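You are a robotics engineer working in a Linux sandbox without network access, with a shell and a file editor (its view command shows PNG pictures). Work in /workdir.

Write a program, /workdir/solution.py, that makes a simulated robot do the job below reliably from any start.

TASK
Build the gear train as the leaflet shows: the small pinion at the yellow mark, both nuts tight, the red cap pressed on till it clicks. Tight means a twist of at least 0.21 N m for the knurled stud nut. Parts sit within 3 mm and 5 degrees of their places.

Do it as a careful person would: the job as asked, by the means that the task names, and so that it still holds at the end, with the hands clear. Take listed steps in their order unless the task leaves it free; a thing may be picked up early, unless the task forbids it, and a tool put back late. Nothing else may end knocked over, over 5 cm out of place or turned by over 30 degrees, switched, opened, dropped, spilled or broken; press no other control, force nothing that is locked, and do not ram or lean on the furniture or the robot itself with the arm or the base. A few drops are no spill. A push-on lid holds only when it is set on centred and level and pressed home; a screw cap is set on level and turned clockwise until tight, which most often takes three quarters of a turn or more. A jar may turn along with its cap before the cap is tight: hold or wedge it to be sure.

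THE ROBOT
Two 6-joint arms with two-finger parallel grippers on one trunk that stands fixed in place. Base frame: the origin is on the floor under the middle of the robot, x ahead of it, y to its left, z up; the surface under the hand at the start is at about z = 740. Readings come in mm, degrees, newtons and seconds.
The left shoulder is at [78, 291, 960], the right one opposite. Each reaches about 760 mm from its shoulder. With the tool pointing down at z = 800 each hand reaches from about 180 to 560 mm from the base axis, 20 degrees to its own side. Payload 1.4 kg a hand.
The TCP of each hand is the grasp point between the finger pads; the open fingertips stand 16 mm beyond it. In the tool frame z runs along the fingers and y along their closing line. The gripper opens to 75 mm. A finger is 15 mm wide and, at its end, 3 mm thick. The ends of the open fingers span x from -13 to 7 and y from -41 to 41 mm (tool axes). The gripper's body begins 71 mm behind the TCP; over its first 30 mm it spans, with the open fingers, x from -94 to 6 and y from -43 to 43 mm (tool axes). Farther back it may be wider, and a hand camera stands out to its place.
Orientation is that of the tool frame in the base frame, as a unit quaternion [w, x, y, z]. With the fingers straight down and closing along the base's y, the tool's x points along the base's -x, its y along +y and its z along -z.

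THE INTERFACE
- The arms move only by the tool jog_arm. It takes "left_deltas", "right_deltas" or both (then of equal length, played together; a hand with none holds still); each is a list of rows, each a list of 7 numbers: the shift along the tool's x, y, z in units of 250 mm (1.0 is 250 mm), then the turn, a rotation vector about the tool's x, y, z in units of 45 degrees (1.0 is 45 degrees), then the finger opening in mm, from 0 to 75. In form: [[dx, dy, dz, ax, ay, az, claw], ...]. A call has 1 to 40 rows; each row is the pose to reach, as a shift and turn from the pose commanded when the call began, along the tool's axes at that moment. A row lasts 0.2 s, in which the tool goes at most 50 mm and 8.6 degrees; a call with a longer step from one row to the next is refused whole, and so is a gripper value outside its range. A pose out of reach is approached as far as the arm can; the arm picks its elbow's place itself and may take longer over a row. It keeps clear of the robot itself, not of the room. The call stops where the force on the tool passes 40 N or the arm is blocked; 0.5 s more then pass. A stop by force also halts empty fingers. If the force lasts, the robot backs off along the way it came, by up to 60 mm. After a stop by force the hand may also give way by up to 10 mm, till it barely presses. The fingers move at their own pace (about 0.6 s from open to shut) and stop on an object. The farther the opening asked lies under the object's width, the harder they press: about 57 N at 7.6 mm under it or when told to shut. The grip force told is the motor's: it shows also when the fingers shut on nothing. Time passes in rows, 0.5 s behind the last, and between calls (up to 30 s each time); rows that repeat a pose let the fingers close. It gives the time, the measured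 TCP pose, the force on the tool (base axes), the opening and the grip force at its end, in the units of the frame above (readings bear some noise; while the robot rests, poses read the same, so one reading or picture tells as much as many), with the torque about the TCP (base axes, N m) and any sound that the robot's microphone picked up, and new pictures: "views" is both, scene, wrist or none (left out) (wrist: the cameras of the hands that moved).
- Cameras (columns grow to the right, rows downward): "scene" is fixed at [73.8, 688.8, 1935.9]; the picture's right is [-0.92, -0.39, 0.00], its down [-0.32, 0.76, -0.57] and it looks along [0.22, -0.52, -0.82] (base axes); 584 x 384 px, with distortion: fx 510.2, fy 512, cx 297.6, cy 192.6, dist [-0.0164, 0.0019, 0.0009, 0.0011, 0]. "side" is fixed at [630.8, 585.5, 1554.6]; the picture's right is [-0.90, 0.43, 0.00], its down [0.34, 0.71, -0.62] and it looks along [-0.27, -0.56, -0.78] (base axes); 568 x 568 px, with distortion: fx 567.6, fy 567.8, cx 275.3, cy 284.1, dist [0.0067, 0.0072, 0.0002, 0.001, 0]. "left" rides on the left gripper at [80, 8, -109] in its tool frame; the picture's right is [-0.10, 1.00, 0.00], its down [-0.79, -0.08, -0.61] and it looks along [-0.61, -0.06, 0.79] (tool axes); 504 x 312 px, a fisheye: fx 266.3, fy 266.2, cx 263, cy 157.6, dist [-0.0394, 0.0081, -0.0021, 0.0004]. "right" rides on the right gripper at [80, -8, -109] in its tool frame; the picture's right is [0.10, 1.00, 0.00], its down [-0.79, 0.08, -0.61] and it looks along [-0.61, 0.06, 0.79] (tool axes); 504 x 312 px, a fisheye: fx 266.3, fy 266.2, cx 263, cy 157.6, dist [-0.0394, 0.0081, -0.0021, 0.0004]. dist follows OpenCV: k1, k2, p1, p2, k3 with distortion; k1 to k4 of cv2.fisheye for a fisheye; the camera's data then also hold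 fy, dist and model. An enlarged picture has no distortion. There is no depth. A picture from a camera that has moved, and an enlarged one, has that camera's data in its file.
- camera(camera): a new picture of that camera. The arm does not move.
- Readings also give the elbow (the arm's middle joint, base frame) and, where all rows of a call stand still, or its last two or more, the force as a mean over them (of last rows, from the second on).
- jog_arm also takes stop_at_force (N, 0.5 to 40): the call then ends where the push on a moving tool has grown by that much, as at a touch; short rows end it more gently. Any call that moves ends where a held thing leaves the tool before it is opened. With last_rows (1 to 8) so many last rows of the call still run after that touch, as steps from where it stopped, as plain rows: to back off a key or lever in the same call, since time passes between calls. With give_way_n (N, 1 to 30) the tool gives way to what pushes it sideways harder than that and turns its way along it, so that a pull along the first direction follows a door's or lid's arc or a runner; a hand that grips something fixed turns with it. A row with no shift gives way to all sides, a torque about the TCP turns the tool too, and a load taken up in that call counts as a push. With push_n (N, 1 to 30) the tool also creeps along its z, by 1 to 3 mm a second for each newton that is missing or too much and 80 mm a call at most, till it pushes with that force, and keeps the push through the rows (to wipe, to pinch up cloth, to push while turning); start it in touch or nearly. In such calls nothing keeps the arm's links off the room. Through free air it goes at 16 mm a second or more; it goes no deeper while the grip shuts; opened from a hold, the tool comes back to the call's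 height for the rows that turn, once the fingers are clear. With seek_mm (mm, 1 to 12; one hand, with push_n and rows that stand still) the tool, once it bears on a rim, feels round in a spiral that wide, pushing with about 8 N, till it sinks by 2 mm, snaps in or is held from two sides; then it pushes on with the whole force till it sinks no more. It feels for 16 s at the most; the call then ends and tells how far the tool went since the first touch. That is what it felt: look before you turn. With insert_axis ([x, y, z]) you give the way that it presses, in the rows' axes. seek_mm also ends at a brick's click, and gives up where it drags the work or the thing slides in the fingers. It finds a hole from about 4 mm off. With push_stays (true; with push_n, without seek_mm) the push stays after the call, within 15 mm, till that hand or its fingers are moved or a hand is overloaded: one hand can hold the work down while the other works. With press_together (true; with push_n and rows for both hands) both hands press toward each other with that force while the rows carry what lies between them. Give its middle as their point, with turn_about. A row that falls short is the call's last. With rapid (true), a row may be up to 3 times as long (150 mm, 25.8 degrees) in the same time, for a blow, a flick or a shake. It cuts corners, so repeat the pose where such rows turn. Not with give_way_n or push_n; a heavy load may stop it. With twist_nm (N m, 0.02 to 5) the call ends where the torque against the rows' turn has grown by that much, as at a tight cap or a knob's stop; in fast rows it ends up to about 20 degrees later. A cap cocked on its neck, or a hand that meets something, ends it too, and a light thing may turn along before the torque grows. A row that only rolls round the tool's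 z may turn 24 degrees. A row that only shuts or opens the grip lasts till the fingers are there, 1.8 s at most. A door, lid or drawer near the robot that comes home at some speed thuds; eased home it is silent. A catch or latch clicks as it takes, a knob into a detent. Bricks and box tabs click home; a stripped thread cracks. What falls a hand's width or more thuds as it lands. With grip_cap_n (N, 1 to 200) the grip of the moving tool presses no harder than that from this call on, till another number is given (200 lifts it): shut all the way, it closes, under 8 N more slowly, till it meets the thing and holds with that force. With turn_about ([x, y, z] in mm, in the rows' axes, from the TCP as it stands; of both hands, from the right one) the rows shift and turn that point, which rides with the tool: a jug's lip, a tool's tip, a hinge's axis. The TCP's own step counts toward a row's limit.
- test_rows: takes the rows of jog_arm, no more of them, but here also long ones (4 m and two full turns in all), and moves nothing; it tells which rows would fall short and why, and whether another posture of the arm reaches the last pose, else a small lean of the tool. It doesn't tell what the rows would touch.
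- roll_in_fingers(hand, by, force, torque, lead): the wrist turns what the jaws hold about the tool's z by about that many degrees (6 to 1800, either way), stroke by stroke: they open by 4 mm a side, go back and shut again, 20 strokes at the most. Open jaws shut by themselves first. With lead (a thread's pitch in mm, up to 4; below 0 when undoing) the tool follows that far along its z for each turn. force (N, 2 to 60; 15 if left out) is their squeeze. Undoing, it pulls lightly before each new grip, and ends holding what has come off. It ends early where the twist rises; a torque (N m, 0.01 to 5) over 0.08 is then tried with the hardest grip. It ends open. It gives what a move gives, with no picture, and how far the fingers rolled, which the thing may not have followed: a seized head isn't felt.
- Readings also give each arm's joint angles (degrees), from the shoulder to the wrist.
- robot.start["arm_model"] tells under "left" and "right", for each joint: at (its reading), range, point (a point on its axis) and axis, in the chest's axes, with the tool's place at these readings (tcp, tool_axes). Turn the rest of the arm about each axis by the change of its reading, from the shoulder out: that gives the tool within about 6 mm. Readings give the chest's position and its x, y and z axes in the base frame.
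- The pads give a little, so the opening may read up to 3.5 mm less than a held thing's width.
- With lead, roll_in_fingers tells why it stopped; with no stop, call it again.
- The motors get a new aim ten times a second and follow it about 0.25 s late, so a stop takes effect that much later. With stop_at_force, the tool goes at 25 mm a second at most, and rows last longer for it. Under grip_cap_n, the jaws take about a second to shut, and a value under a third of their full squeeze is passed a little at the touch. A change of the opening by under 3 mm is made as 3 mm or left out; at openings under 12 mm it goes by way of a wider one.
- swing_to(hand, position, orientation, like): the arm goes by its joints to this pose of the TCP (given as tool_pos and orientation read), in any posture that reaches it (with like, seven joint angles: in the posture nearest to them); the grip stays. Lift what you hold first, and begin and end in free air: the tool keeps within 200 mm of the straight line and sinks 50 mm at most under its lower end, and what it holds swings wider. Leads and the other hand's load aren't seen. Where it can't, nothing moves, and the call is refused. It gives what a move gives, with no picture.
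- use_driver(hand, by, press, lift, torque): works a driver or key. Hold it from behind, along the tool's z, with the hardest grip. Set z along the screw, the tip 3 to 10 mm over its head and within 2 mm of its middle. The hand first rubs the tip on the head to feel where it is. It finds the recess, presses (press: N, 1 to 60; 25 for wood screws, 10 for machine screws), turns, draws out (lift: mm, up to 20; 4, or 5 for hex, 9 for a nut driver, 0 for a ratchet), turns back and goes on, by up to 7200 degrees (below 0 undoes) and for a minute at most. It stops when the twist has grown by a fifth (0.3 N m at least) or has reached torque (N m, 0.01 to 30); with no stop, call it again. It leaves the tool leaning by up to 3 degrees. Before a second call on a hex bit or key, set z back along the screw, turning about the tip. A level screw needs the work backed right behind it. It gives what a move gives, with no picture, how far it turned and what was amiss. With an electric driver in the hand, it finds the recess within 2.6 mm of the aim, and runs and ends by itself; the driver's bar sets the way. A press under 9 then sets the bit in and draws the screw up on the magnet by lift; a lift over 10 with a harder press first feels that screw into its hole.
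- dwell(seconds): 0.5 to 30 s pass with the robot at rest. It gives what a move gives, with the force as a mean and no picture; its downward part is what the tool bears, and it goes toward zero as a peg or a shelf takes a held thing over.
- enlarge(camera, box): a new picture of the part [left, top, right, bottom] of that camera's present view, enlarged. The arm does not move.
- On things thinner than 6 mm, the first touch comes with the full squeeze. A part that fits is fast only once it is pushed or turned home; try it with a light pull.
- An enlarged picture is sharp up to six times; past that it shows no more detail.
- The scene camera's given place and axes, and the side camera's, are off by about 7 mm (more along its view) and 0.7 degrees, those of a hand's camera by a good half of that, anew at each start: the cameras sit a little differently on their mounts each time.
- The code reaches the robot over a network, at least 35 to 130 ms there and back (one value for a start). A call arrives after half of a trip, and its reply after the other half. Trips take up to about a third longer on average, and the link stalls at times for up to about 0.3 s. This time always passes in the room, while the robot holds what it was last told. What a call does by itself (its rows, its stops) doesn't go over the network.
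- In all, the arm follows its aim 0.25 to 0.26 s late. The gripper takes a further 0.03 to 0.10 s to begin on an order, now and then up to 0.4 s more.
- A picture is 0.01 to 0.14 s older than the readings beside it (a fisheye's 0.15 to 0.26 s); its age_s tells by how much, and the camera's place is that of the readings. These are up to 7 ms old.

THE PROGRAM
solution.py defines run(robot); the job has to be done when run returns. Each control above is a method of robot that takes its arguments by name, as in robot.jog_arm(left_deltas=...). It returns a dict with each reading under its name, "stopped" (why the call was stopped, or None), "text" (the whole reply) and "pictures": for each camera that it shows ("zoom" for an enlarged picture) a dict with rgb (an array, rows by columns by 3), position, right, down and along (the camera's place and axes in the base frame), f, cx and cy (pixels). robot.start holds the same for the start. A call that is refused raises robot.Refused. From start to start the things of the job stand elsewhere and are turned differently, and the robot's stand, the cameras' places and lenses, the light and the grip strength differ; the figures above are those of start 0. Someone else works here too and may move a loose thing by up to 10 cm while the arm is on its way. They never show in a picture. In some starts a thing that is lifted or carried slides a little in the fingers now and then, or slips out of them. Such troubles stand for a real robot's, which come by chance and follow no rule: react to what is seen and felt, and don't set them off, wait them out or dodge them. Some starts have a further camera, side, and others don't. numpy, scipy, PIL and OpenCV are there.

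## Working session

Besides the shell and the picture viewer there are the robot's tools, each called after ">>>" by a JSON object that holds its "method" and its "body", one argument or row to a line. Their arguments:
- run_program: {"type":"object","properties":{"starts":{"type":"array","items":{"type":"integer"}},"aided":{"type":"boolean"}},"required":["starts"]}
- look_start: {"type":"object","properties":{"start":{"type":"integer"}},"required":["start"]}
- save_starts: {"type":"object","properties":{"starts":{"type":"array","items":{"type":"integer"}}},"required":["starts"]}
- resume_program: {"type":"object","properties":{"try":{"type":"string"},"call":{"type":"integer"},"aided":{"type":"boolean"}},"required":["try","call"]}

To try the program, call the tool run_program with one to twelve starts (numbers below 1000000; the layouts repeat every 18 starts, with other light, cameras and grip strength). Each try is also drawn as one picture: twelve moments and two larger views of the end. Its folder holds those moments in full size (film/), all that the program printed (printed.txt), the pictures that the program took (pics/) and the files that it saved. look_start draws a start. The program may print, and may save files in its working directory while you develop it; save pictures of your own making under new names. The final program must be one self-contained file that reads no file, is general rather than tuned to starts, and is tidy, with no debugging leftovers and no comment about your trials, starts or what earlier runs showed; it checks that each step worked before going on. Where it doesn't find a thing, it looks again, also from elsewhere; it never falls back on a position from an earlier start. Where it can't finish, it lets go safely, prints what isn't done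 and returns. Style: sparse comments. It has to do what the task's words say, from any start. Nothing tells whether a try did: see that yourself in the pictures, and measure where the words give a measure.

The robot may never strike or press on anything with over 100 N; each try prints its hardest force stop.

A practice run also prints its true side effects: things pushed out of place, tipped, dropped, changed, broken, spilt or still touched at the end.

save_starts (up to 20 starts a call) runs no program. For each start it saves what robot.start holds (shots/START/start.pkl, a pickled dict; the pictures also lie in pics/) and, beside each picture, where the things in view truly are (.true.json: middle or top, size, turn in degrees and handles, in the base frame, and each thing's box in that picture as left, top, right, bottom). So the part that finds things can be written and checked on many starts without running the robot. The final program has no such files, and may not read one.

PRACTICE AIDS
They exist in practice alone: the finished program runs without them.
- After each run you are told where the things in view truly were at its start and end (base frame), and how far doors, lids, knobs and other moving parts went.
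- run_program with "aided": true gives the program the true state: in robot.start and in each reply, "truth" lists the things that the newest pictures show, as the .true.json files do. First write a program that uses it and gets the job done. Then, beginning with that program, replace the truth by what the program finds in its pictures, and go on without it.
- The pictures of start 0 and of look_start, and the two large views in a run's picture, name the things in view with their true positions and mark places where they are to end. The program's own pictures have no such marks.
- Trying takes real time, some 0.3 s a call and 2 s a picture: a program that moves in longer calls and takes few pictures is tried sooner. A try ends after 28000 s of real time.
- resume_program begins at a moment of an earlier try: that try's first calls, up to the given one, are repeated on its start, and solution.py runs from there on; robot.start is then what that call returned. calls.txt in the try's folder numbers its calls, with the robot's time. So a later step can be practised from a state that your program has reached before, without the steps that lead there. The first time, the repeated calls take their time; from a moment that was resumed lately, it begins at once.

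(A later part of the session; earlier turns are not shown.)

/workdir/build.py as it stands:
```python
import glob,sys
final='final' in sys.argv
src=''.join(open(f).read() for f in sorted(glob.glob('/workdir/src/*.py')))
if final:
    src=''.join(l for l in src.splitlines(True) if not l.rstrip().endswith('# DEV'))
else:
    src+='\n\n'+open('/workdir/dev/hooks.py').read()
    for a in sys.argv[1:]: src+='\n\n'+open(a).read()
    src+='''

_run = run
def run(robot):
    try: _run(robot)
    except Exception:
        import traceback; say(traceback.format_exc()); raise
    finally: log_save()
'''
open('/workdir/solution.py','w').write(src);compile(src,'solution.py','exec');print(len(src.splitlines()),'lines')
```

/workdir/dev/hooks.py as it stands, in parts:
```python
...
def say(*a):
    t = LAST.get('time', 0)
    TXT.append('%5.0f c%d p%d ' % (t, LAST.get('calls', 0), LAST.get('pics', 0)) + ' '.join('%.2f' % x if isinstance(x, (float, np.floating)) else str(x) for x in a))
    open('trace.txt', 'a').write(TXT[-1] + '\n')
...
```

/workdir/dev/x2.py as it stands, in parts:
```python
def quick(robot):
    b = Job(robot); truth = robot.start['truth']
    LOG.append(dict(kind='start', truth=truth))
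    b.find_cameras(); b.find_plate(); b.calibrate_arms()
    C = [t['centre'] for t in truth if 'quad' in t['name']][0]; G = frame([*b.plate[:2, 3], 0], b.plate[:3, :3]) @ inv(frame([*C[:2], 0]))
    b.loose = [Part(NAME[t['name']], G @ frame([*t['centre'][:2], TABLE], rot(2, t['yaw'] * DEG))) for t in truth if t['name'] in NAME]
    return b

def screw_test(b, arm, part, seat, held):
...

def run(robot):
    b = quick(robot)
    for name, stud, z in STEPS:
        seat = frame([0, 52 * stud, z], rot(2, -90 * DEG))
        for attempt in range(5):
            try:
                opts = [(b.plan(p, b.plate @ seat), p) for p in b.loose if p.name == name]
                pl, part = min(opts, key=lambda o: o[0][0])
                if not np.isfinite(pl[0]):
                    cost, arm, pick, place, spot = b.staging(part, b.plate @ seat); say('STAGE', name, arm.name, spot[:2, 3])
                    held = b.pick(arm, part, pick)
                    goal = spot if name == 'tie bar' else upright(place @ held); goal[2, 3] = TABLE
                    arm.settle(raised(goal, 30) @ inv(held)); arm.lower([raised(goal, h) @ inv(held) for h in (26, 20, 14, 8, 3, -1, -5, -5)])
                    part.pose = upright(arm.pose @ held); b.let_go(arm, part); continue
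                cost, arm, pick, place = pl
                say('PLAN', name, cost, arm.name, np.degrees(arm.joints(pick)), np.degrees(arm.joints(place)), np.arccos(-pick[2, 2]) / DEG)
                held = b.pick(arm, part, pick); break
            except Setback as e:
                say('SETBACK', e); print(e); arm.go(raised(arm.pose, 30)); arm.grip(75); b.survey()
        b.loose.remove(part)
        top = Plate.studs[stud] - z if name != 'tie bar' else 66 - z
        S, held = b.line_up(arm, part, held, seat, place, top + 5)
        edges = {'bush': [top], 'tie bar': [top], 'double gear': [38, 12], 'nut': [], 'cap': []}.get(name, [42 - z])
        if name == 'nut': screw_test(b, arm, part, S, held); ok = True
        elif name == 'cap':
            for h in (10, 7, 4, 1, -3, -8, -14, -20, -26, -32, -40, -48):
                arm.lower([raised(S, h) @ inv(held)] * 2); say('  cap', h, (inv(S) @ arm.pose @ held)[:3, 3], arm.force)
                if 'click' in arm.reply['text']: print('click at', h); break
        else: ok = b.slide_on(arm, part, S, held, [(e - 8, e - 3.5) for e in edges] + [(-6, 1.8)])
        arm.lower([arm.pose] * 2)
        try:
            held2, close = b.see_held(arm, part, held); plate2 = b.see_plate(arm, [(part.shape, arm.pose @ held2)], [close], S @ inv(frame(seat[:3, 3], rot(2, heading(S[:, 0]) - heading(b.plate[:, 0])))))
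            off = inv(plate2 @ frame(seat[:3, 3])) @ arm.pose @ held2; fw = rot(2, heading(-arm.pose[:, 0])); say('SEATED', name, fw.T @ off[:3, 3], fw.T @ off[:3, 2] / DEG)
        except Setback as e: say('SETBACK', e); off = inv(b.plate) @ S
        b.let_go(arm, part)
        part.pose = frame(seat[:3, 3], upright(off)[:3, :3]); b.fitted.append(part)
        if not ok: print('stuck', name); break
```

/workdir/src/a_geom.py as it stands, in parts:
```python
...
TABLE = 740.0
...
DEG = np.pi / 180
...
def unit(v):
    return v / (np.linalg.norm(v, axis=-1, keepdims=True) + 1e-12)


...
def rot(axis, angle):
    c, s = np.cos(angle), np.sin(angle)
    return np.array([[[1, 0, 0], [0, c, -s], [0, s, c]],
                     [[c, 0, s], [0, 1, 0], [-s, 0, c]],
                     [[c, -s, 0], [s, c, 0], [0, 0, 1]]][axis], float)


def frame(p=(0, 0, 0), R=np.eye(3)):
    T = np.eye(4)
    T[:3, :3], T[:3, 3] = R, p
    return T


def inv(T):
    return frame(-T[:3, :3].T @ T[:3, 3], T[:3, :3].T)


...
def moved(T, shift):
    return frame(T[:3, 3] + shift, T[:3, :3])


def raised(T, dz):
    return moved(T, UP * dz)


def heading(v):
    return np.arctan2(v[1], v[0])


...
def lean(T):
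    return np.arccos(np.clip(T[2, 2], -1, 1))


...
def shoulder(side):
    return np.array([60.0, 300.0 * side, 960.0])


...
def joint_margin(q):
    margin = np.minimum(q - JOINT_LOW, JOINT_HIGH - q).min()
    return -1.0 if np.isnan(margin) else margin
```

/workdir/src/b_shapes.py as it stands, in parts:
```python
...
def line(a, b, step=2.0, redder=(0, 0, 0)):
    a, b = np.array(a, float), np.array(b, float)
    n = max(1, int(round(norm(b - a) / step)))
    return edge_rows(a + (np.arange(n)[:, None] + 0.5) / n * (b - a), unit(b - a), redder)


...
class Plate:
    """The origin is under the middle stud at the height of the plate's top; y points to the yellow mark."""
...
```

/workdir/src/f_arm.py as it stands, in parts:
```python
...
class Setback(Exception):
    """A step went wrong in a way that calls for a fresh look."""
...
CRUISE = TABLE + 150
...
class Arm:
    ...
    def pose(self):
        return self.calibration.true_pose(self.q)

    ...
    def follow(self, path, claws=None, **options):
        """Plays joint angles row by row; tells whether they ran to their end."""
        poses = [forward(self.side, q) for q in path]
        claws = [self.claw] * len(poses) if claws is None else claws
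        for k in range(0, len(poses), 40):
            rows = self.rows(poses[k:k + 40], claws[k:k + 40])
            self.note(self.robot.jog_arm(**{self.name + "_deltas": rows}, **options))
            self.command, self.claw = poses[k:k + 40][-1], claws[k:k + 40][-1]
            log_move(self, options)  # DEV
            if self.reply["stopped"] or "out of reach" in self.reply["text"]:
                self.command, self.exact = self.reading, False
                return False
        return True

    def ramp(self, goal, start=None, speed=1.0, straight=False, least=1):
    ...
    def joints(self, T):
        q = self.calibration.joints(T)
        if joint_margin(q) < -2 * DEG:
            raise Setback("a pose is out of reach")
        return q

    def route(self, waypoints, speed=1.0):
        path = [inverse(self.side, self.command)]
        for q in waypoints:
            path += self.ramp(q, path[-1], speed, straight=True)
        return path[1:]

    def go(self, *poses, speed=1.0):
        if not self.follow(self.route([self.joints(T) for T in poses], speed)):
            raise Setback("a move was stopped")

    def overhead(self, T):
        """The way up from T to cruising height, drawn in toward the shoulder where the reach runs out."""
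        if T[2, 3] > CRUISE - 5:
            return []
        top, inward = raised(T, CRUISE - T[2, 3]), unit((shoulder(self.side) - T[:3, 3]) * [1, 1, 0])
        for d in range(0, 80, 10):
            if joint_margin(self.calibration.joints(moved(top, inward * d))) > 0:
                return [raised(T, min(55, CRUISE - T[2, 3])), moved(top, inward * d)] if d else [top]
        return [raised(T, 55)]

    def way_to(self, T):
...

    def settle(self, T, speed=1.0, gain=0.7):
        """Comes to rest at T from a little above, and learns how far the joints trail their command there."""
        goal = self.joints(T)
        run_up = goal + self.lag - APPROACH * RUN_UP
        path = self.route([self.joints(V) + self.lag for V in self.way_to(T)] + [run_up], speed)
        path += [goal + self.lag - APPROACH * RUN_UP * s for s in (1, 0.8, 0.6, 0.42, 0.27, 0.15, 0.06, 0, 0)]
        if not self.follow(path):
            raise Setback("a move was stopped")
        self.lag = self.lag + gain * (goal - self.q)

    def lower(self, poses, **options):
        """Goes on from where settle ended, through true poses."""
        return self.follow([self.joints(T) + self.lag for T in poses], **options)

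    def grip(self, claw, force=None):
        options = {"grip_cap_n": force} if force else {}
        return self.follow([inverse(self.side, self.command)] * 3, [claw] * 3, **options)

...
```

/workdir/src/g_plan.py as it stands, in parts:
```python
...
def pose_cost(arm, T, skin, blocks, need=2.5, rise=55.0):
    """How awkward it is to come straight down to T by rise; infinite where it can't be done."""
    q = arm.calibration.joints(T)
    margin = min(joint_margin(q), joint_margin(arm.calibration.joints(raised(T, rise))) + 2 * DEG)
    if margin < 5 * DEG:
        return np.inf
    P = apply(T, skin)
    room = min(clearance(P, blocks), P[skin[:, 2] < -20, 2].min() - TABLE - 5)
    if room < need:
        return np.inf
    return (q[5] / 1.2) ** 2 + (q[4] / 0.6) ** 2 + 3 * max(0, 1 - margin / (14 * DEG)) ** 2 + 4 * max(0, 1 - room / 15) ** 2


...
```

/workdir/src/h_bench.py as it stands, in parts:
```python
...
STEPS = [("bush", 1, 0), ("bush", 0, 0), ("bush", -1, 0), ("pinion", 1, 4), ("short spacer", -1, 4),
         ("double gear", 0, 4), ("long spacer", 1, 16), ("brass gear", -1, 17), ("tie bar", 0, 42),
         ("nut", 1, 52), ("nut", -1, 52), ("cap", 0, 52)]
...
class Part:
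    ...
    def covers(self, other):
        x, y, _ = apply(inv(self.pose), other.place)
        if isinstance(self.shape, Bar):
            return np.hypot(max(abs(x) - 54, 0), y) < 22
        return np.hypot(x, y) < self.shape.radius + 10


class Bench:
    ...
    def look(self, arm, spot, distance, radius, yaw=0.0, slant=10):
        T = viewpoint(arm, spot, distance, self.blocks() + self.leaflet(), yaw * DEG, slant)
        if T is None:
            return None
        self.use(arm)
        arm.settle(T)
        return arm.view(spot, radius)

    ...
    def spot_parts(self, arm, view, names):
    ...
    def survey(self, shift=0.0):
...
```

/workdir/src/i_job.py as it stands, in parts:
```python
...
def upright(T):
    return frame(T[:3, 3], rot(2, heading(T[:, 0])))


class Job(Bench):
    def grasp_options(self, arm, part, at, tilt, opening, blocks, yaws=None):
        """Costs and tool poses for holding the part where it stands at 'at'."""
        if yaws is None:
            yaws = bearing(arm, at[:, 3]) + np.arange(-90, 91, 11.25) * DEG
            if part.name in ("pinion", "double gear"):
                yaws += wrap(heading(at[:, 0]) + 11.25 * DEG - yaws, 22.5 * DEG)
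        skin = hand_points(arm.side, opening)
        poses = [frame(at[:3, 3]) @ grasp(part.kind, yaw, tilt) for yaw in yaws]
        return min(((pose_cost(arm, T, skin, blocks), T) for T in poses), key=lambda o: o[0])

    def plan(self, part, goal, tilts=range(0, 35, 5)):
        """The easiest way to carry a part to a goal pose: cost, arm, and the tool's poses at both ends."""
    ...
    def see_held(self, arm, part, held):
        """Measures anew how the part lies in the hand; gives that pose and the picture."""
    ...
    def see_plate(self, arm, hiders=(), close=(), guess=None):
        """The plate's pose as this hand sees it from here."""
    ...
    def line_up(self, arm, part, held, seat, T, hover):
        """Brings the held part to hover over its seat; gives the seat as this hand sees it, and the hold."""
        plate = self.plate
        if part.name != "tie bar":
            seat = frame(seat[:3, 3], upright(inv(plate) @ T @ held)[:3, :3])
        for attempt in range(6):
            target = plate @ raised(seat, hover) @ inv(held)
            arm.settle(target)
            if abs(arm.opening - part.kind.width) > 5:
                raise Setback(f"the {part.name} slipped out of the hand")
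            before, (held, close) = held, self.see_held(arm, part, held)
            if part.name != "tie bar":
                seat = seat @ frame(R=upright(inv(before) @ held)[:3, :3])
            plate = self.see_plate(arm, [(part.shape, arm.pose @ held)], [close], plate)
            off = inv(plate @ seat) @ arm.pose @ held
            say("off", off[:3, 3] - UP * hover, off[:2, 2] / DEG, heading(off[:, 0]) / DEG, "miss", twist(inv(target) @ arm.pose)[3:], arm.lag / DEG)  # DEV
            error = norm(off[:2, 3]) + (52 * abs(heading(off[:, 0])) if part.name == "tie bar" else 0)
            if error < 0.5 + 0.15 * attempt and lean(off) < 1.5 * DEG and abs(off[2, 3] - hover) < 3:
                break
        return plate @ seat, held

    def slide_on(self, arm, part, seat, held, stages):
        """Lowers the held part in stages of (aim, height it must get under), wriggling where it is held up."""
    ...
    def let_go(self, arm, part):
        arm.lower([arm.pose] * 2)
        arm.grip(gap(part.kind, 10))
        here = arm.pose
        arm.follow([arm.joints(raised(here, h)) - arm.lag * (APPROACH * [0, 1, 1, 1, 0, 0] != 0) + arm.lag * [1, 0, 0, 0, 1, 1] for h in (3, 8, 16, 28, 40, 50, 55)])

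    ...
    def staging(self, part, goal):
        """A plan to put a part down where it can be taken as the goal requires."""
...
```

View /workdir/runs/014_start25/film.png

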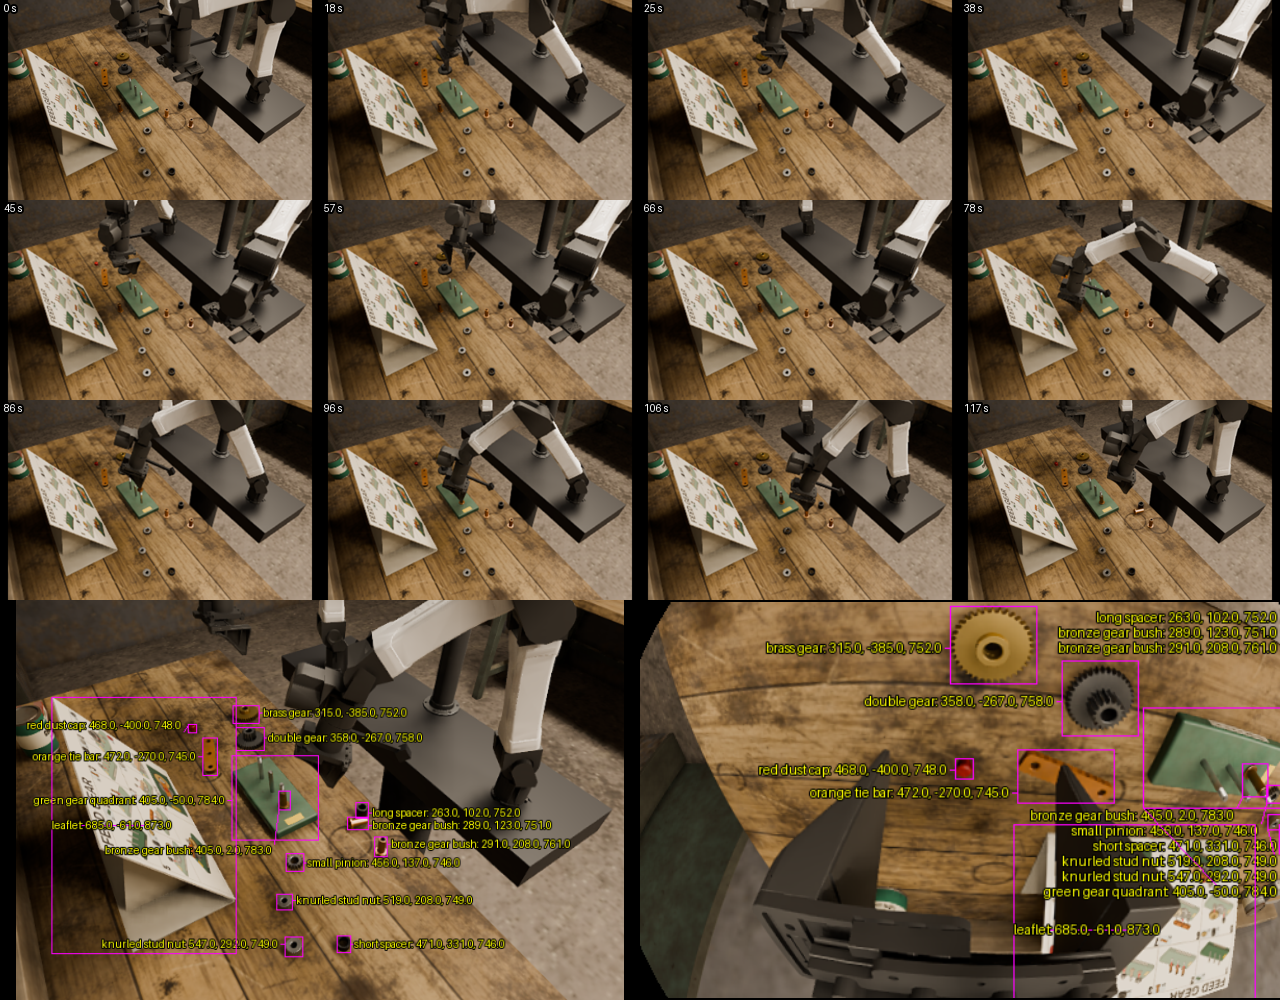

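```bash
cd /workdir && python - <<'E'
s=open('src/f_arm.py').read()
s=s.replace('''        top, inward = raised(T, CRUISE - T[2, 3]), unit((shoulder(self.side) - T[:3, 3]) * [1, 1, 0])
        for d in range(0, 80, 10):
            if joint_margin(self.calibration.joints(moved(top, inward * d))) > 0:
                return [raised(T, min(55, CRUISE - T[2, 3])), moved(top, inward * d)] if d else [top]
        return [raised(T, 55)]
''','''        line = [raised(T, h) for h in np.arange(CRUISE - T[2, 3], 0, -10)]
        straight = [V for V in line if joint_margin(self.calibration.joints(V)) > 0][:1]
        inward = unit((shoulder(self.side) - T[:3, 3]) * [1, 1, 0])
        for d in range(0, 80, 10):
            if joint_margin(self.calibration.joints(moved(line[0], inward * d))) > 0:
                return straight + [moved(line[0], inward * d)] * (d > 0)
        return straight
''')
s=s.replace('''                self.command, self.exact = self.reading, False
                return False
        return True
''','''                self.command, self.exact = self.reading, False
                raise Setback(self.reply["stopped"] or "a pose was out of reach")
''').replace('''"""Plays joint angles row by row; tells whether they ran to their end."""''','''"""Plays joint angles row by row."""''')
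s=s.replace('''        if not self.follow(self.route([self.joints(T) for T in poses], speed)):
            raise Setback("a move was stopped")
''','''        self.follow(self.route([self.joints(T) for T in poses], speed))
''')
s=s.replace('''        if not self.follow(path):
            raise Setback("a move was stopped")
''','''        self.follow(path)
''')
s=s.replace("return self.follow([self.joints(T) + self.lag","self.follow([self.joints(T) + self.lag").replace("return self.follow([inverse","self.follow([inverse")
s=s.replace("self.lag = self.lag + gain * (goal - self.q)","self.lag = self.lag + gain * (goal - self.q)").replace("gain=0.7","gain=0.5")
open('src/f_arm.py','w').write(s)
s=open('src/g_plan.py').read()
s=s.replace('''    return (q[5] / 1.2) ** 2 + (q[4] / 0.6) ** 2 + 3''','''    return (q[0] / 1.0) ** 4 + (q[5] / 1.2) ** 2 + (q[4] / 0.6) ** 2 + 3''')
open('src/g_plan.py','w').write(s)
s=open('src/i_job.py').read()
s=s.replace("return min(((pose_cost(arm, T, skin, blocks), T)","rise = 55 if at[2, 3] < Plate.level - 10 else Plate.level + 90 - at[2, 3]\n        return min(((pose_cost(arm, T, skin, blocks, rise=rise), T)")
s=s.replace("for attempt in range(6):","for attempt in range(5):").replace("error < 0.5 + 0.15 * attempt and lean(off) < 1.5 * DEG and abs(off[2, 3] - hover) < 3:","error < 0.6 + 0.2 * attempt and lean(off) < 1.5 * DEG:")
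open('src/i_job.py','w').write(s)
s=open('src/h_bench.py').read()
s+='''
    def find_again(self, part):
        """Looks for a part that is no longer where it was, first round that place and then everywhere."""
        others = [p for p in self.loose if p is not part]
        arm = self.arms[int(part.place[1] < 0)]
        self.loose = others
        for shift in ((0, 0), (0, 90), (0, -90)):
            view = self.look(arm, np.array([*(part.place[:2] + shift), TABLE]), 260, 170)
            found = self.spot_parts(arm, view, [part.name]) if view else []
            found = [f for f in found if f.score > 0.14 and not any(p.covers(f) for p in others)]
            if found:
                say("found again", part.name, found[0].score, found[0].place - part.place)  # DEV
                self.loose.append(found[0])
                return
        self.survey()
'''
open('src/h_bench.py','w').write(s)
s=open('dev/x2.py').read()
s=s[:s.index('def run(robot)')]+'''def run(robot):
    b = quick(robot)
    for name, stud, z in STEPS:
        seat = frame([0, 52 * stud, z], rot(2, -90 * DEG))
        top = Plate.studs[stud] - z if name != 'tie bar' else 66 - z
        for attempt in range(6):
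            opts = [(b.plan(p, b.plate @ seat), p) for p in b.loose if p.name == name]
            if not opts: print('lost', name); return
            pl, part = min(opts, key=lambda o: o[0][0])
            try:
                if not np.isfinite(pl[0]):
                    cost, arm, pick, place, spot = b.staging(part, b.plate @ seat); say('STAGE', name, arm.name, spot[:2, 3])
                    held = b.pick(arm, part, pick)
                    goal = spot if name == 'tie bar' else upright(place @ held); goal[2, 3] = TABLE
                    arm.settle(raised(goal, 30) @ inv(held)); arm.lower([raised(goal, h) @ inv(held) for h in (26, 20, 14, 8, 3, -1, -5, -5)])
                    part.pose = upright(arm.pose @ held); b.let_go(arm, part); continue
                cost, arm, pick, place = pl
                say('PLAN', name, cost, arm.name, np.degrees(arm.joints(pick)), np.degrees(arm.joints(place)), np.arccos(-pick[2, 2]) / DEG)
                held = b.pick(arm, part, pick)
                S, held = b.line_up(arm, part, held, seat, place, top + 5); break
            except Setback as e:
                say('SETBACK', e, arm.pose[:3, 3] - part.place); print(name, str(e)[:60], (arm.pose[:3, 3] - part.place).round()); arm.grip(75); arm.go(*arm.overhead(arm.pose), *[arm.pose] * (arm.pose[2, 3] > CRUISE - 6)); b.find_again(part)
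        b.loose.remove(part)
        edges = {'bush': [top], 'tie bar': [top], 'double gear': [38, 12], 'nut': [], 'cap': []}.get(name, [42 - z])
        if name == 'nut': screw_test(b, arm, part, S, held); ok = True
        elif name == 'cap':
            for h in (10, 7, 4, 1, -3, -8, -14, -20, -26, -32, -40, -48):
                arm.lower([raised(S, h) @ inv(held)] * 2); say('  cap', h, (inv(S) @ arm.pose @ held)[:3, 3], arm.force)
                if 'click' in arm.reply['text']: print('click at', h); break
        else: ok = b.slide_on(arm, part, S, held, [(e - 10, e - 3.5) for e in edges] + [(-6, 1.8)])
        arm.lower([arm.pose] * 2)
        try:
            held2, close = b.see_held(arm, part, held); plate2 = b.see_plate(arm, [(part.shape, arm.pose @ held2)], [close], S @ inv(frame(seat[:3, 3], rot(2, heading(S[:, 0]) - heading(b.plate[:, 0]) if name != 'tie bar' else -90 * DEG))))
            off = inv(plate2 @ frame(seat[:3, 3])) @ arm.pose @ held2; fw = rot(2, heading(-arm.pose[:, 0])); say('SEATED', name, fw.T @ off[:3, 3], fw.T @ off[:3, 2] / DEG)
        except Setback as e: say('SETBACK', e); off = inv(b.plate) @ S
        b.let_go(arm, part)
        part.pose = frame(seat[:3, 3], upright(off)[:3, :3]); b.fitted.append(part)
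        if not ok: print('stuck', name); break
'''
open('dev/x2.py','w').write(s)
E
python build.py dev/x2.py
```

```text
1354 lines
```

>>> {"method": "run_program", "body": {
  "starts": [19,23,31,32,33,35],
  "aided": true
}}

```text
start 19: the program crashed; ended at 271 s after 140 calls; force stops 0; side effects: none; picture: runs/015_start19/film.png
truly, at the start (base frame, mm): bronze gear bush middle [243.0, 338.0, 761.0], turned -56.0 degrees; bronze gear bush middle [254.0, 77.0, 761.0], turned -40.0 degrees; bronze gear bush middle [253.0, 285.0, 761.0], turned 18.0 degrees; small pinion middle [338.0, 226.0, 746.0], turned 132.0 degrees; short spacer middle [450.0, 16.0, 746.0], turned -11.0 degrees; long spacer middle [461.0, 121.0, 752.0], turned 171.0 degrees; double gear middle [294.0, -203.0, 758.0], turned -141.0 degrees; brass gear middle [291.0, -344.0, 752.0], turned -7.0 degrees; orange tie bar middle [398.0, -276.0, 745.0], turned -87.0 degrees; knurled stud nut middle [507.0, 161.0, 749.0], turned -91.0 degrees; knurled stud nut middle [416.0, 237.0, 749.0], turned 2.0 degrees; red dust cap middle [471.0, -198.0, 748.0], turned -13.0 degrees; green gear quadrant middle [355.0, 0.0, 784.0], turned -90.0 degrees
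truly, at the end (base frame, mm): bronze gear bush middle [355.0, -52.0, 783.0], turned -171.0 degrees; bronze gear bush middle [355.0, 52.0, 783.0], turned -21.0 degrees; bronze gear bush middle [355.0, 0.0, 783.0], turned 24.0 degrees; small pinion middle [355.0, 53.0, 772.0], turned 90.0 degrees; short spacer middle [355.0, -51.0, 772.0], turned -22.0 degrees; long spacer middle [461.0, 121.0, 752.0], turned 171.0 degrees; double gear middle [283.0, -208.0, 758.0], turned -141.0 degrees; brass gear middle [291.0, -344.0, 752.0], turned -7.0 degrees; orange tie bar middle [398.0, -276.0, 745.0], turned -87.0 degrees; knurled stud nut middle [507.0, 161.0, 749.0], turned -91.0 degrees; knurled stud nut middle [416.0, 237.0, 749.0], turned 2.0 degrees; red dust cap middle [471.0, -198.0, 748.0], turned -13.0 degrees; green gear quadrant middle [355.0, 0.0, 784.0], turned -90.0 degrees; leaflet middle [600.0, -97.0, 873.0], turned -90.0 degrees
double gear stopped in row 6 (right hand): the held thing left the tool; [ -7.  -3. 133.]
Traceback (most recent call last):
  File "solution.py", line 1328, in run
    S, held = b.line_up(arm, part, held, seat, place, top + 5); break
              ~~~~~~~~~^^^^^^^^^^^^^^^^^^^^^^^^^^^^^^^^^^^^^^^
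  File "solution.py", line 1186, in line_up
    arm.settle(target)
    ~~~~~~~~~~^^^^^^^^
  File "solution.py", line 760, in settle
    self.follow(path)
    ~~~~~~~~~~~^^^^^^
  File "solution.py", line 704, in follow
    raise Setback(self.reply["stopped"] or "a pose was out of reach")
<run_path>.Setback: stopped in row 6 (right hand): the held thing left the tool; the commanded pose is now the measured one

During handling of the above exception, another exception occurred:

Traceback (most recent call last):
  File "solution.py", line 1351, in run
    try: _run(robot)
         ~~~~^^^^^^^
  File "solution.py", line 1330, in run
    say('SETBACK', e, arm.pose[:3, 3] - part.place); print(name, str(e)[:60], (arm.pose[:3, 3] - part.place).round()); arm.grip(75); arm.go(*arm.overhead(arm.pose), *[arm.pose] * (arm.pose[2, 3] > CRUISE - 6)); b.find_again(part)
                                                                                                                                                                      ~~~~~~~~~~~^~~~~~~~~~~~~~~~~~~~~~~~~~~~~~~
TypeError: can't multiply sequence by non-int of type 'numpy.bool'

start 23: the program crashed; ended at 412 s after 216 calls; force stops 0; side effects: none; picture: runs/015_start23/film.png
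truly, at the start (base frame, mm): bronze gear bush middle [256.0, 78.0, 761.0], turned -109.0 degrees; bronze gear bush middle [257.0, 370.0, 761.0], turned 12.0 degrees; bronze gear bush middle [416.0, 450.0, 761.0], turned 21.0 degrees; small pinion middle [257.0, 158.0, 746.0], turned -83.0 degrees; short spacer middle [343.0, 244.0, 746.0], turned 66.0 degrees; long spacer middle [449.0, 116.0, 752.0], turned 9.0 degrees; double gear middle [257.0, -238.0, 758.0], turned 8.0 degrees; brass gear middle [245.0, -384.0, 752.0], turned -88.0 degrees; orange tie bar middle [482.0, -88.0, 745.0], turned -126.0 degrees; knurled stud nut middle [448.0, 172.0, 749.0], turned 112.0 degrees; knurled stud nut middle [418.0, 245.0, 749.0], turned -113.0 degrees; red dust cap middle [436.0, -201.0, 748.0], turned 133.0 degrees; green gear quadrant middle [355.0, 0.0, 784.0], turned -90.0 degrees
truly, at the end (base frame, mm): bronze gear bush middle [355.0, 0.0, 783.0], turned -85.0 degrees; bronze gear bush middle [355.0, -52.0, 783.0], turned -100.0 degrees; bronze gear bush middle [355.0, 52.0, 783.0], turned -44.0 degrees; small pinion middle [355.0, 52.0, 772.0], turned -96.0 degrees; short spacer middle [355.0, -52.0, 772.0], turned 28.0 degrees; long spacer middle [354.0, 52.0, 790.0], turned -44.0 degrees; double gear middle [355.0, 0.0, 784.0], turned 19.0 degrees; brass gear middle [356.0, -52.0, 791.0], turned 48.0 degrees; orange tie bar middle [477.0, -99.0, 754.0], turned -94.0 degrees; knurled stud nut middle [448.0, 172.0, 749.0], turned 112.0 degrees; knurled stud nut middle [418.0, 245.0, 749.0], turned -113.0 degrees; red dust cap middle [436.0, -201.0, 748.0], turned 133.0 degrees; green gear quadrant middle [355.0, 0.0, 784.0], turned -90.0 degrees; leaflet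 middle [706.0, 20.0, 873.0], turned -100.0 degrees
tie bar stopped in row 7 (right hand): the held thing left the tool; [ -5.  -3. 135.]
Traceback (most recent call last):
  File "solution.py", line 1328, in run
    S, held = b.line_up(arm, part, held, seat, place, top + 5); break
              ~~~~~~~~~^^^^^^^^^^^^^^^^^^^^^^^^^^^^^^^^^^^^^^^
  File "solution.py", line 1186, in line_up
    arm.settle(target)
    ~~~~~~~~~~^^^^^^^^
  File "solution.py", line 760, in settle
    self.follow(path)
    ~~~~~~~~~~~^^^^^^
  File "solution.py", line 704, in follow
    raise Setback(self.reply["stopped"] or "a pose was out of reach")
<run_path>.Setback: stopped in row 7 (right hand): the held thing left the tool; the commanded pose is now the measured one

During handling of the above exception, another exception occurred:

Traceback (most recent call last):
  File "solution.py", line 1351, in run
    try: _run(robot)
         ~~~~^^^^^^^
  File "solution.py", line 1330, in run
    say('SETBACK', e, arm.pose[:3, 3] - part.place); print(name, str(e)[:60], (arm.pose[:3, 3] - part.place).round()); arm.grip(75); arm.go(*arm.overhead(arm.pose), *[arm.pose] * (arm.pose[2, 3] > CRUISE - 6)); b.find_again(part)
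                                                                                                                                                                      ~~~~~~~~~~~^~~~~~~~~~~~~~~~~~~~~~~~~~~~~~~
TypeError: can't multiply sequence by non-int of type 'numpy.bool'

start 31: the program crashed; ended at 347 s after 191 calls; force stops 0; side effects: none; picture: runs/015_start31/film.png
truly, at the start (base frame, mm): bronze gear bush middle [460.0, 288.0, 761.0], turned 150.0 degrees; bronze gear bush middle [253.0, 132.0, 761.0], turned 161.0 degrees; bronze gear bush middle [224.0, 203.0, 761.0], turned 115.0 degrees; small pinion middle [343.0, 291.0, 746.0], turned 161.0 degrees; short spacer middle [450.0, 234.0, 746.0], turned 137.0 degrees; long spacer middle [435.0, 375.0, 752.0], turned -13.0 degrees; double gear middle [318.0, -107.0, 758.0], turned 176.0 degrees; brass gear middle [279.0, -222.0, 752.0], turned -58.0 degrees; orange tie bar middle [493.0, -36.0, 745.0], turned -79.0 degrees; knurled stud nut middle [532.0, 236.0, 749.0], turned 9.0 degrees; knurled stud nut middle [562.0, 358.0, 749.0], turned -108.0 degrees; red dust cap middle [407.0, -118.0, 748.0], turned -2.0 degrees; green gear quadrant middle [355.0, 100.0, 784.0], turned -90.0 degrees; leaflet middle [699.0, 80.0, 873.0], turned -98.0 degrees
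truly, at the end (base frame, mm): bronze gear bush middle [355.0, 152.0, 783.0], turned 125.0 degrees; bronze gear bush middle [355.0, 100.0, 783.0], turned -169.0 degrees; bronze gear bush middle [355.0, 48.0, 783.0], turned 150.0 degrees; small pinion middle [355.0, 153.0, 772.0], turned 159.0 degrees; short spacer middle [355.0, 48.0, 772.0], turned 106.0 degrees; long spacer middle [355.0, 152.0, 790.0], turned -51.0 degrees; double gear middle [355.0, 100.0, 784.0], turned -157.0 degrees; brass gear middle [268.0, -226.0, 752.0], turned -53.0 degrees; orange tie bar middle [493.0, -36.0, 745.0], turned -79.0 degrees; knurled stud nut middle [532.0, 236.0, 749.0], turned 9.0 degrees; knurled stud nut middle [562.0, 358.0, 749.0], turned -108.0 degrees; red dust cap middle [407.0, -118.0, 748.0], turned -2.0 degrees; green gear quadrant middle [355.0, 100.0, 784.0], turned -90.0 degrees
brass gear stopped in row 6 (right hand): the held thing left the tool; [ -2.  -2. 136.]
Traceback (most recent call last):
  File "solution.py", line 1328, in run
    S, held = b.line_up(arm, part, held, seat, place, top + 5); break
              ~~~~~~~~~^^^^^^^^^^^^^^^^^^^^^^^^^^^^^^^^^^^^^^^
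  File "solution.py", line 1186, in line_up
    arm.settle(target)
    ~~~~~~~~~~^^^^^^^^
  File "solution.py", line 760, in settle
    self.follow(path)
    ~~~~~~~~~~~^^^^^^
  File "solution.py", line 704, in follow
    raise Setback(self.reply["stopped"] or "a pose was out of reach")
<run_path>.Setback: stopped in row 6 (right hand): the held thing left the tool; the commanded pose is now the measured one

During handling of the above exception, another exception occurred:

Traceback (most recent call last):
  File "solution.py", line 1351, in run
    try: _run(robot)
         ~~~~^^^^^^^
  File "solution.py", line 1330, in run
    say('SETBACK', e, arm.pose[:3, 3] - part.place); print(name, str(e)[:60], (arm.pose[:3, 3] - part.place).round()); arm.grip(75); arm.go(*arm.overhead(arm.pose), *[arm.pose] * (arm.pose[2, 3] > CRUISE - 6)); b.find_again(part)
                                                                                                                                                                      ~~~~~~~~~~~^~~~~~~~~~~~~~~~~~~~~~~~~~~~~~~
TypeError: can't multiply sequence by non-int of type 'numpy.bool'

start 32: the program crashed; ended at 203 s after 106 calls; force stops 0; side effects: none; picture: runs/015_start32/film.png
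truly, at the start (base frame, mm): bronze gear bush middle [541.0, 38.0, 761.0], turned 110.0 degrees; bronze gear bush middle [344.0, 462.0, 761.0], turned 111.0 degrees; bronze gear bush middle [502.0, 287.0, 761.0], turned -73.0 degrees; small pinion middle [442.0, 402.0, 746.0], turned -97.0 degrees; short spacer middle [537.0, 374.0, 746.0], turned -24.0 degrees; long spacer middle [503.0, 170.0, 752.0], turned 45.0 degrees; double gear middle [422.0, -105.0, 758.0], turned -118.0 degrees; brass gear middle [366.0, -227.0, 752.0], turned -180.0 degrees; orange tie bar middle [540.0, -251.0, 745.0], turned -113.0 degrees; knurled stud nut middle [423.0, 280.0, 749.0], turned 136.0 degrees; knurled stud nut middle [345.0, 334.0, 749.0], turned -48.0 degrees; red dust cap middle [579.0, -41.0, 748.0], turned -150.0 degrees; green gear quadrant middle [405.0, 100.0, 784.0], turned -90.0 degrees
truly, at the end (base frame, mm): 
pinion stopped in row 16 (left hand): the held thing left the tool; [ -34. -193.  146.]
Traceback (most recent call last):
  File "solution.py", line 1328, in run
    S, held = b.line_up(arm, part, held, seat, place, top + 5); break
              ~~~~~~~~~^^^^^^^^^^^^^^^^^^^^^^^^^^^^^^^^^^^^^^^
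  File "solution.py", line 1186, in line_up
    arm.settle(target)
    ~~~~~~~~~~^^^^^^^^
  File "solution.py", line 760, in settle
    self.follow(path)
    ~~~~~~~~~~~^^^^^^
  File "solution.py", line 704, in follow
    raise Setback(self.reply["stopped"] or "a pose was out of reach")
<run_path>.Setback: stopped in row 16 (left hand): the held thing left the tool; the commanded pose is now the measured one

During handling of the above exception, another exception occurred:

Traceback (most recent call last):
  File "solution.py", line 1351, in run
    try: _run(robot)
         ~~~~^^^^^^^
  File "solution.py", line 1330, in run
    say('SETBACK', e, arm.pose[:3, 3] - part.place); print(name, str(e)[:60], (arm.pose[:3, 3] - part.place).round()); arm.grip(75); arm.go(*arm.overhead(arm.pose), *[arm.pose] * (arm.pose[2, 3] > CRUISE - 6)); b.find_again(part)
                                                                                                                                                                      ~~~~~~~~~~~^~~~~~~~~~~~~~~~~~~~~~~~~~~~~~~
TypeError: can't multiply sequence by non-int of type 'numpy.bool'

start 33: the program crashed; ended at 268 s after 134 calls; force stops 0; side effects: none; picture: runs/015_start33/film.png
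truly, at the start (base frame, mm): bronze gear bush middle [456.0, 286.0, 761.0], turned 145.0 degrees; bronze gear bush middle [528.0, -8.0, 761.0], turned 88.0 degrees; bronze gear bush middle [540.0, 198.0, 761.0], turned 116.0 degrees; small pinion middle [331.0, 139.0, 746.0], turned -62.0 degrees; short spacer middle [321.0, -57.0, 746.0], turned 31.0 degrees; long spacer middle [329.0, 231.0, 752.0], turned 122.0 degrees; double gear middle [272.0, -224.0, 758.0], turned -164.0 degrees; brass gear middle [358.0, -465.0, 752.0], turned -133.0 degrees; orange tie bar middle [406.0, -261.0, 745.0], turned 95.0 degrees; knurled stud nut middle [484.0, 103.0, 749.0], turned -80.0 degrees; knurled stud nut middle [447.0, 193.0, 749.0], turned -42.0 degrees; red dust cap middle [557.0, -133.0, 748.0], turned 36.0 degrees; green gear quadrant middle [405.0, -50.0, 784.0], turned -90.0 degrees
truly, at the end (base frame, mm): bronze gear bush middle [405.0, 2.0, 783.0], turned 106.0 degrees; bronze gear bush middle [405.0, -50.0, 783.0], turned 93.0 degrees; bronze gear bush middle [405.0, -102.0, 783.0], turned 78.0 degrees; small pinion middle [405.0, 2.0, 772.0], turned -90.0 degrees; short spacer middle [405.0, -101.0, 772.0], turned 50.0 degrees; long spacer middle [329.0, 231.0, 752.0], turned 122.0 degrees; double gear middle [319.0, -131.0, 770.0], turned 174.0 degrees; brass gear middle [358.0, -465.0, 752.0], turned -133.0 degrees; orange tie bar middle [406.0, -261.0, 745.0], turned 95.0 degrees; knurled stud nut middle [484.0, 103.0, 749.0], turned -80.0 degrees; knurled stud nut middle [447.0, 193.0, 749.0], turned -42.0 degrees; red dust cap middle [557.0, -133.0, 748.0], turned 36.0 degrees; green gear quadrant middle [405.0, -50.0, 784.0], turned -90.0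 degrees; leaflet middle [740.0, -156.0, 873.0], turned -93.0 degrees
double gear stopped in row 14 (right hand): the held thing left the tool [109. 133. 145.]
Traceback (most recent call last):
  File "solution.py", line 1328, in run
    S, held = b.line_up(arm, part, held, seat, place, top + 5); break
              ~~~~~~~~~^^^^^^^^^^^^^^^^^^^^^^^^^^^^^^^^^^^^^^^
  File "solution.py", line 1186, in line_up
    arm.settle(target)
    ~~~~~~~~~~^^^^^^^^
  File "solution.py", line 760, in settle
    self.follow(path)
    ~~~~~~~~~~~^^^^^^
  File "solution.py", line 704, in follow
    raise Setback(self.reply["stopped"] or "a pose was out of reach")
<run_path>.Setback: stopped in row 14 (right hand): the held thing left the tool; the commanded pose is now the measured one

During handling of the above exception, another exception occurred:

Traceback (most recent call last):
  File "solution.py", line 1351, in run
    try: _run(robot)
         ~~~~^^^^^^^
  File "solution.py", line 1330, in run
    say('SETBACK', e, arm.pose[:3, 3] - part.place); print(name, str(e)[:60], (arm.pose[:3, 3] - part.place).round()); arm.grip(75); arm.go(*arm.overhead(arm.pose), *[arm.pose] * (arm.pose[2, 3] > CRUISE - 6)); b.find_again(part)
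                                                                                                                                                                      ~~~~~~~~~~~^~~~~~~~~~~~~~~~~~~~~~~~~~~~~~~
TypeError: can't multiply sequence by non-int of type 'numpy.bool'

start 35: the program crashed; ended at 194 s after 98 calls; force stops 0; side effects: none; picture: runs/015_start35/film.png
truly, at the start (base frame, mm): bronze gear bush middle [310.0, 22.0, 761.0], turned 69.0 degrees; bronze gear bush middle [527.0, -17.0, 761.0], turned 179.0 degrees; bronze gear bush middle [576.0, 86.0, 761.0], turned 155.0 degrees; small pinion middle [350.0, 179.0, 746.0], turned -146.0 degrees; short spacer middle [539.0, 289.0, 746.0], turned -29.0 degrees; long spacer middle [568.0, 171.0, 752.0], turned 44.0 degrees; double gear middle [360.0, -180.0, 758.0], turned 95.0 degrees; brass gear middle [307.0, -304.0, 752.0], turned 106.0 degrees; orange tie bar middle [485.0, -372.0, 745.0], turned -121.0 degrees; knurled stud nut middle [553.0, 33.0, 749.0], turned -164.0 degrees; knurled stud nut middle [516.0, 189.0, 749.0], turned 21.0 degrees; red dust cap middle [512.0, -232.0, 748.0], turned 34.0 degrees; green gear quadrant middle [405.0, 0.0, 784.0], turned -90.0 degrees
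truly, at the end (base frame, mm): bronze gear bush middle [405.0, -52.0, 783.0], turned 52.0 degrees; bronze gear bush middle [405.0, 0.0, 783.0], turned -171.0 degrees; bronze gear bush middle [405.0, 52.0, 783.0], turned 141.0 degrees; small pinion middle [343.0, 184.0, 746.0], turned -145.0 degrees; short spacer middle [539.0, 289.0, 746.0], turned -29.0 degrees; long spacer middle [568.0, 171.0, 752.0], turned 44.0 degrees; double gear middle [360.0, -180.0, 758.0], turned 95.0 degrees; brass gear middle [307.0, -304.0, 752.0], turned 106.0 degrees; orange tie bar middle [485.0, -372.0, 745.0], turned -121.0 degrees; knurled stud nut middle [553.0, 33.0, 749.0], turned -164.0 degrees; knurled stud nut middle [516.0, 189.0, 749.0], turned 21.0 degrees; red dust cap middle [512.0, -232.0, 748.0], turned 34.0 degrees; green gear quadrant middle [405.0, 0.0, 784.0], turned -90.0 degrees
pinion stopped in row 5 (left hand): the held thing left the tool;  [ -8.   2. 111.]
Traceback (most recent call last):
  File "solution.py", line 1328, in run
    S, held = b.line_up(arm, part, held, seat, place, top + 5); break
              ~~~~~~~~~^^^^^^^^^^^^^^^^^^^^^^^^^^^^^^^^^^^^^^^
  File "solution.py", line 1186, in line_up
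    arm.settle(target)
    ~~~~~~~~~~^^^^^^^^
  File "solution.py", line 760, in settle
    self.follow(path)
    ~~~~~~~~~~~^^^^^^
  File "solution.py", line 704, in follow
    raise Setback(self.reply["stopped"] or "a pose was out of reach")
<run_path>.Setback: stopped in row 5 (left hand): the held thing left the tool; the commanded pose is now the measured one

During handling of the above exception, another exception occurred:

Traceback (most recent call last):
  File "solution.py", line 1351, in run
    try: _run(robot)
         ~~~~^^^^^^^
  File "solution.py", line 1330, in run
    say('SETBACK', e, arm.pose[:3, 3] - part.place); print(name, str(e)[:60], (arm.pose[:3, 3] - part.place).round()); arm.grip(75); arm.go(*arm.overhead(arm.pose), *[arm.pose] * (arm.pose[2, 3] > CRUISE - 6)); b.find_again(part)
                                                                                                                                                                      ~~~~~~~~~~~^~~~~~~~~~~~~~~~~~~~~~~~~~~~~~~
TypeError: can't multiply sequence by non-int of type 'numpy.bool'
```

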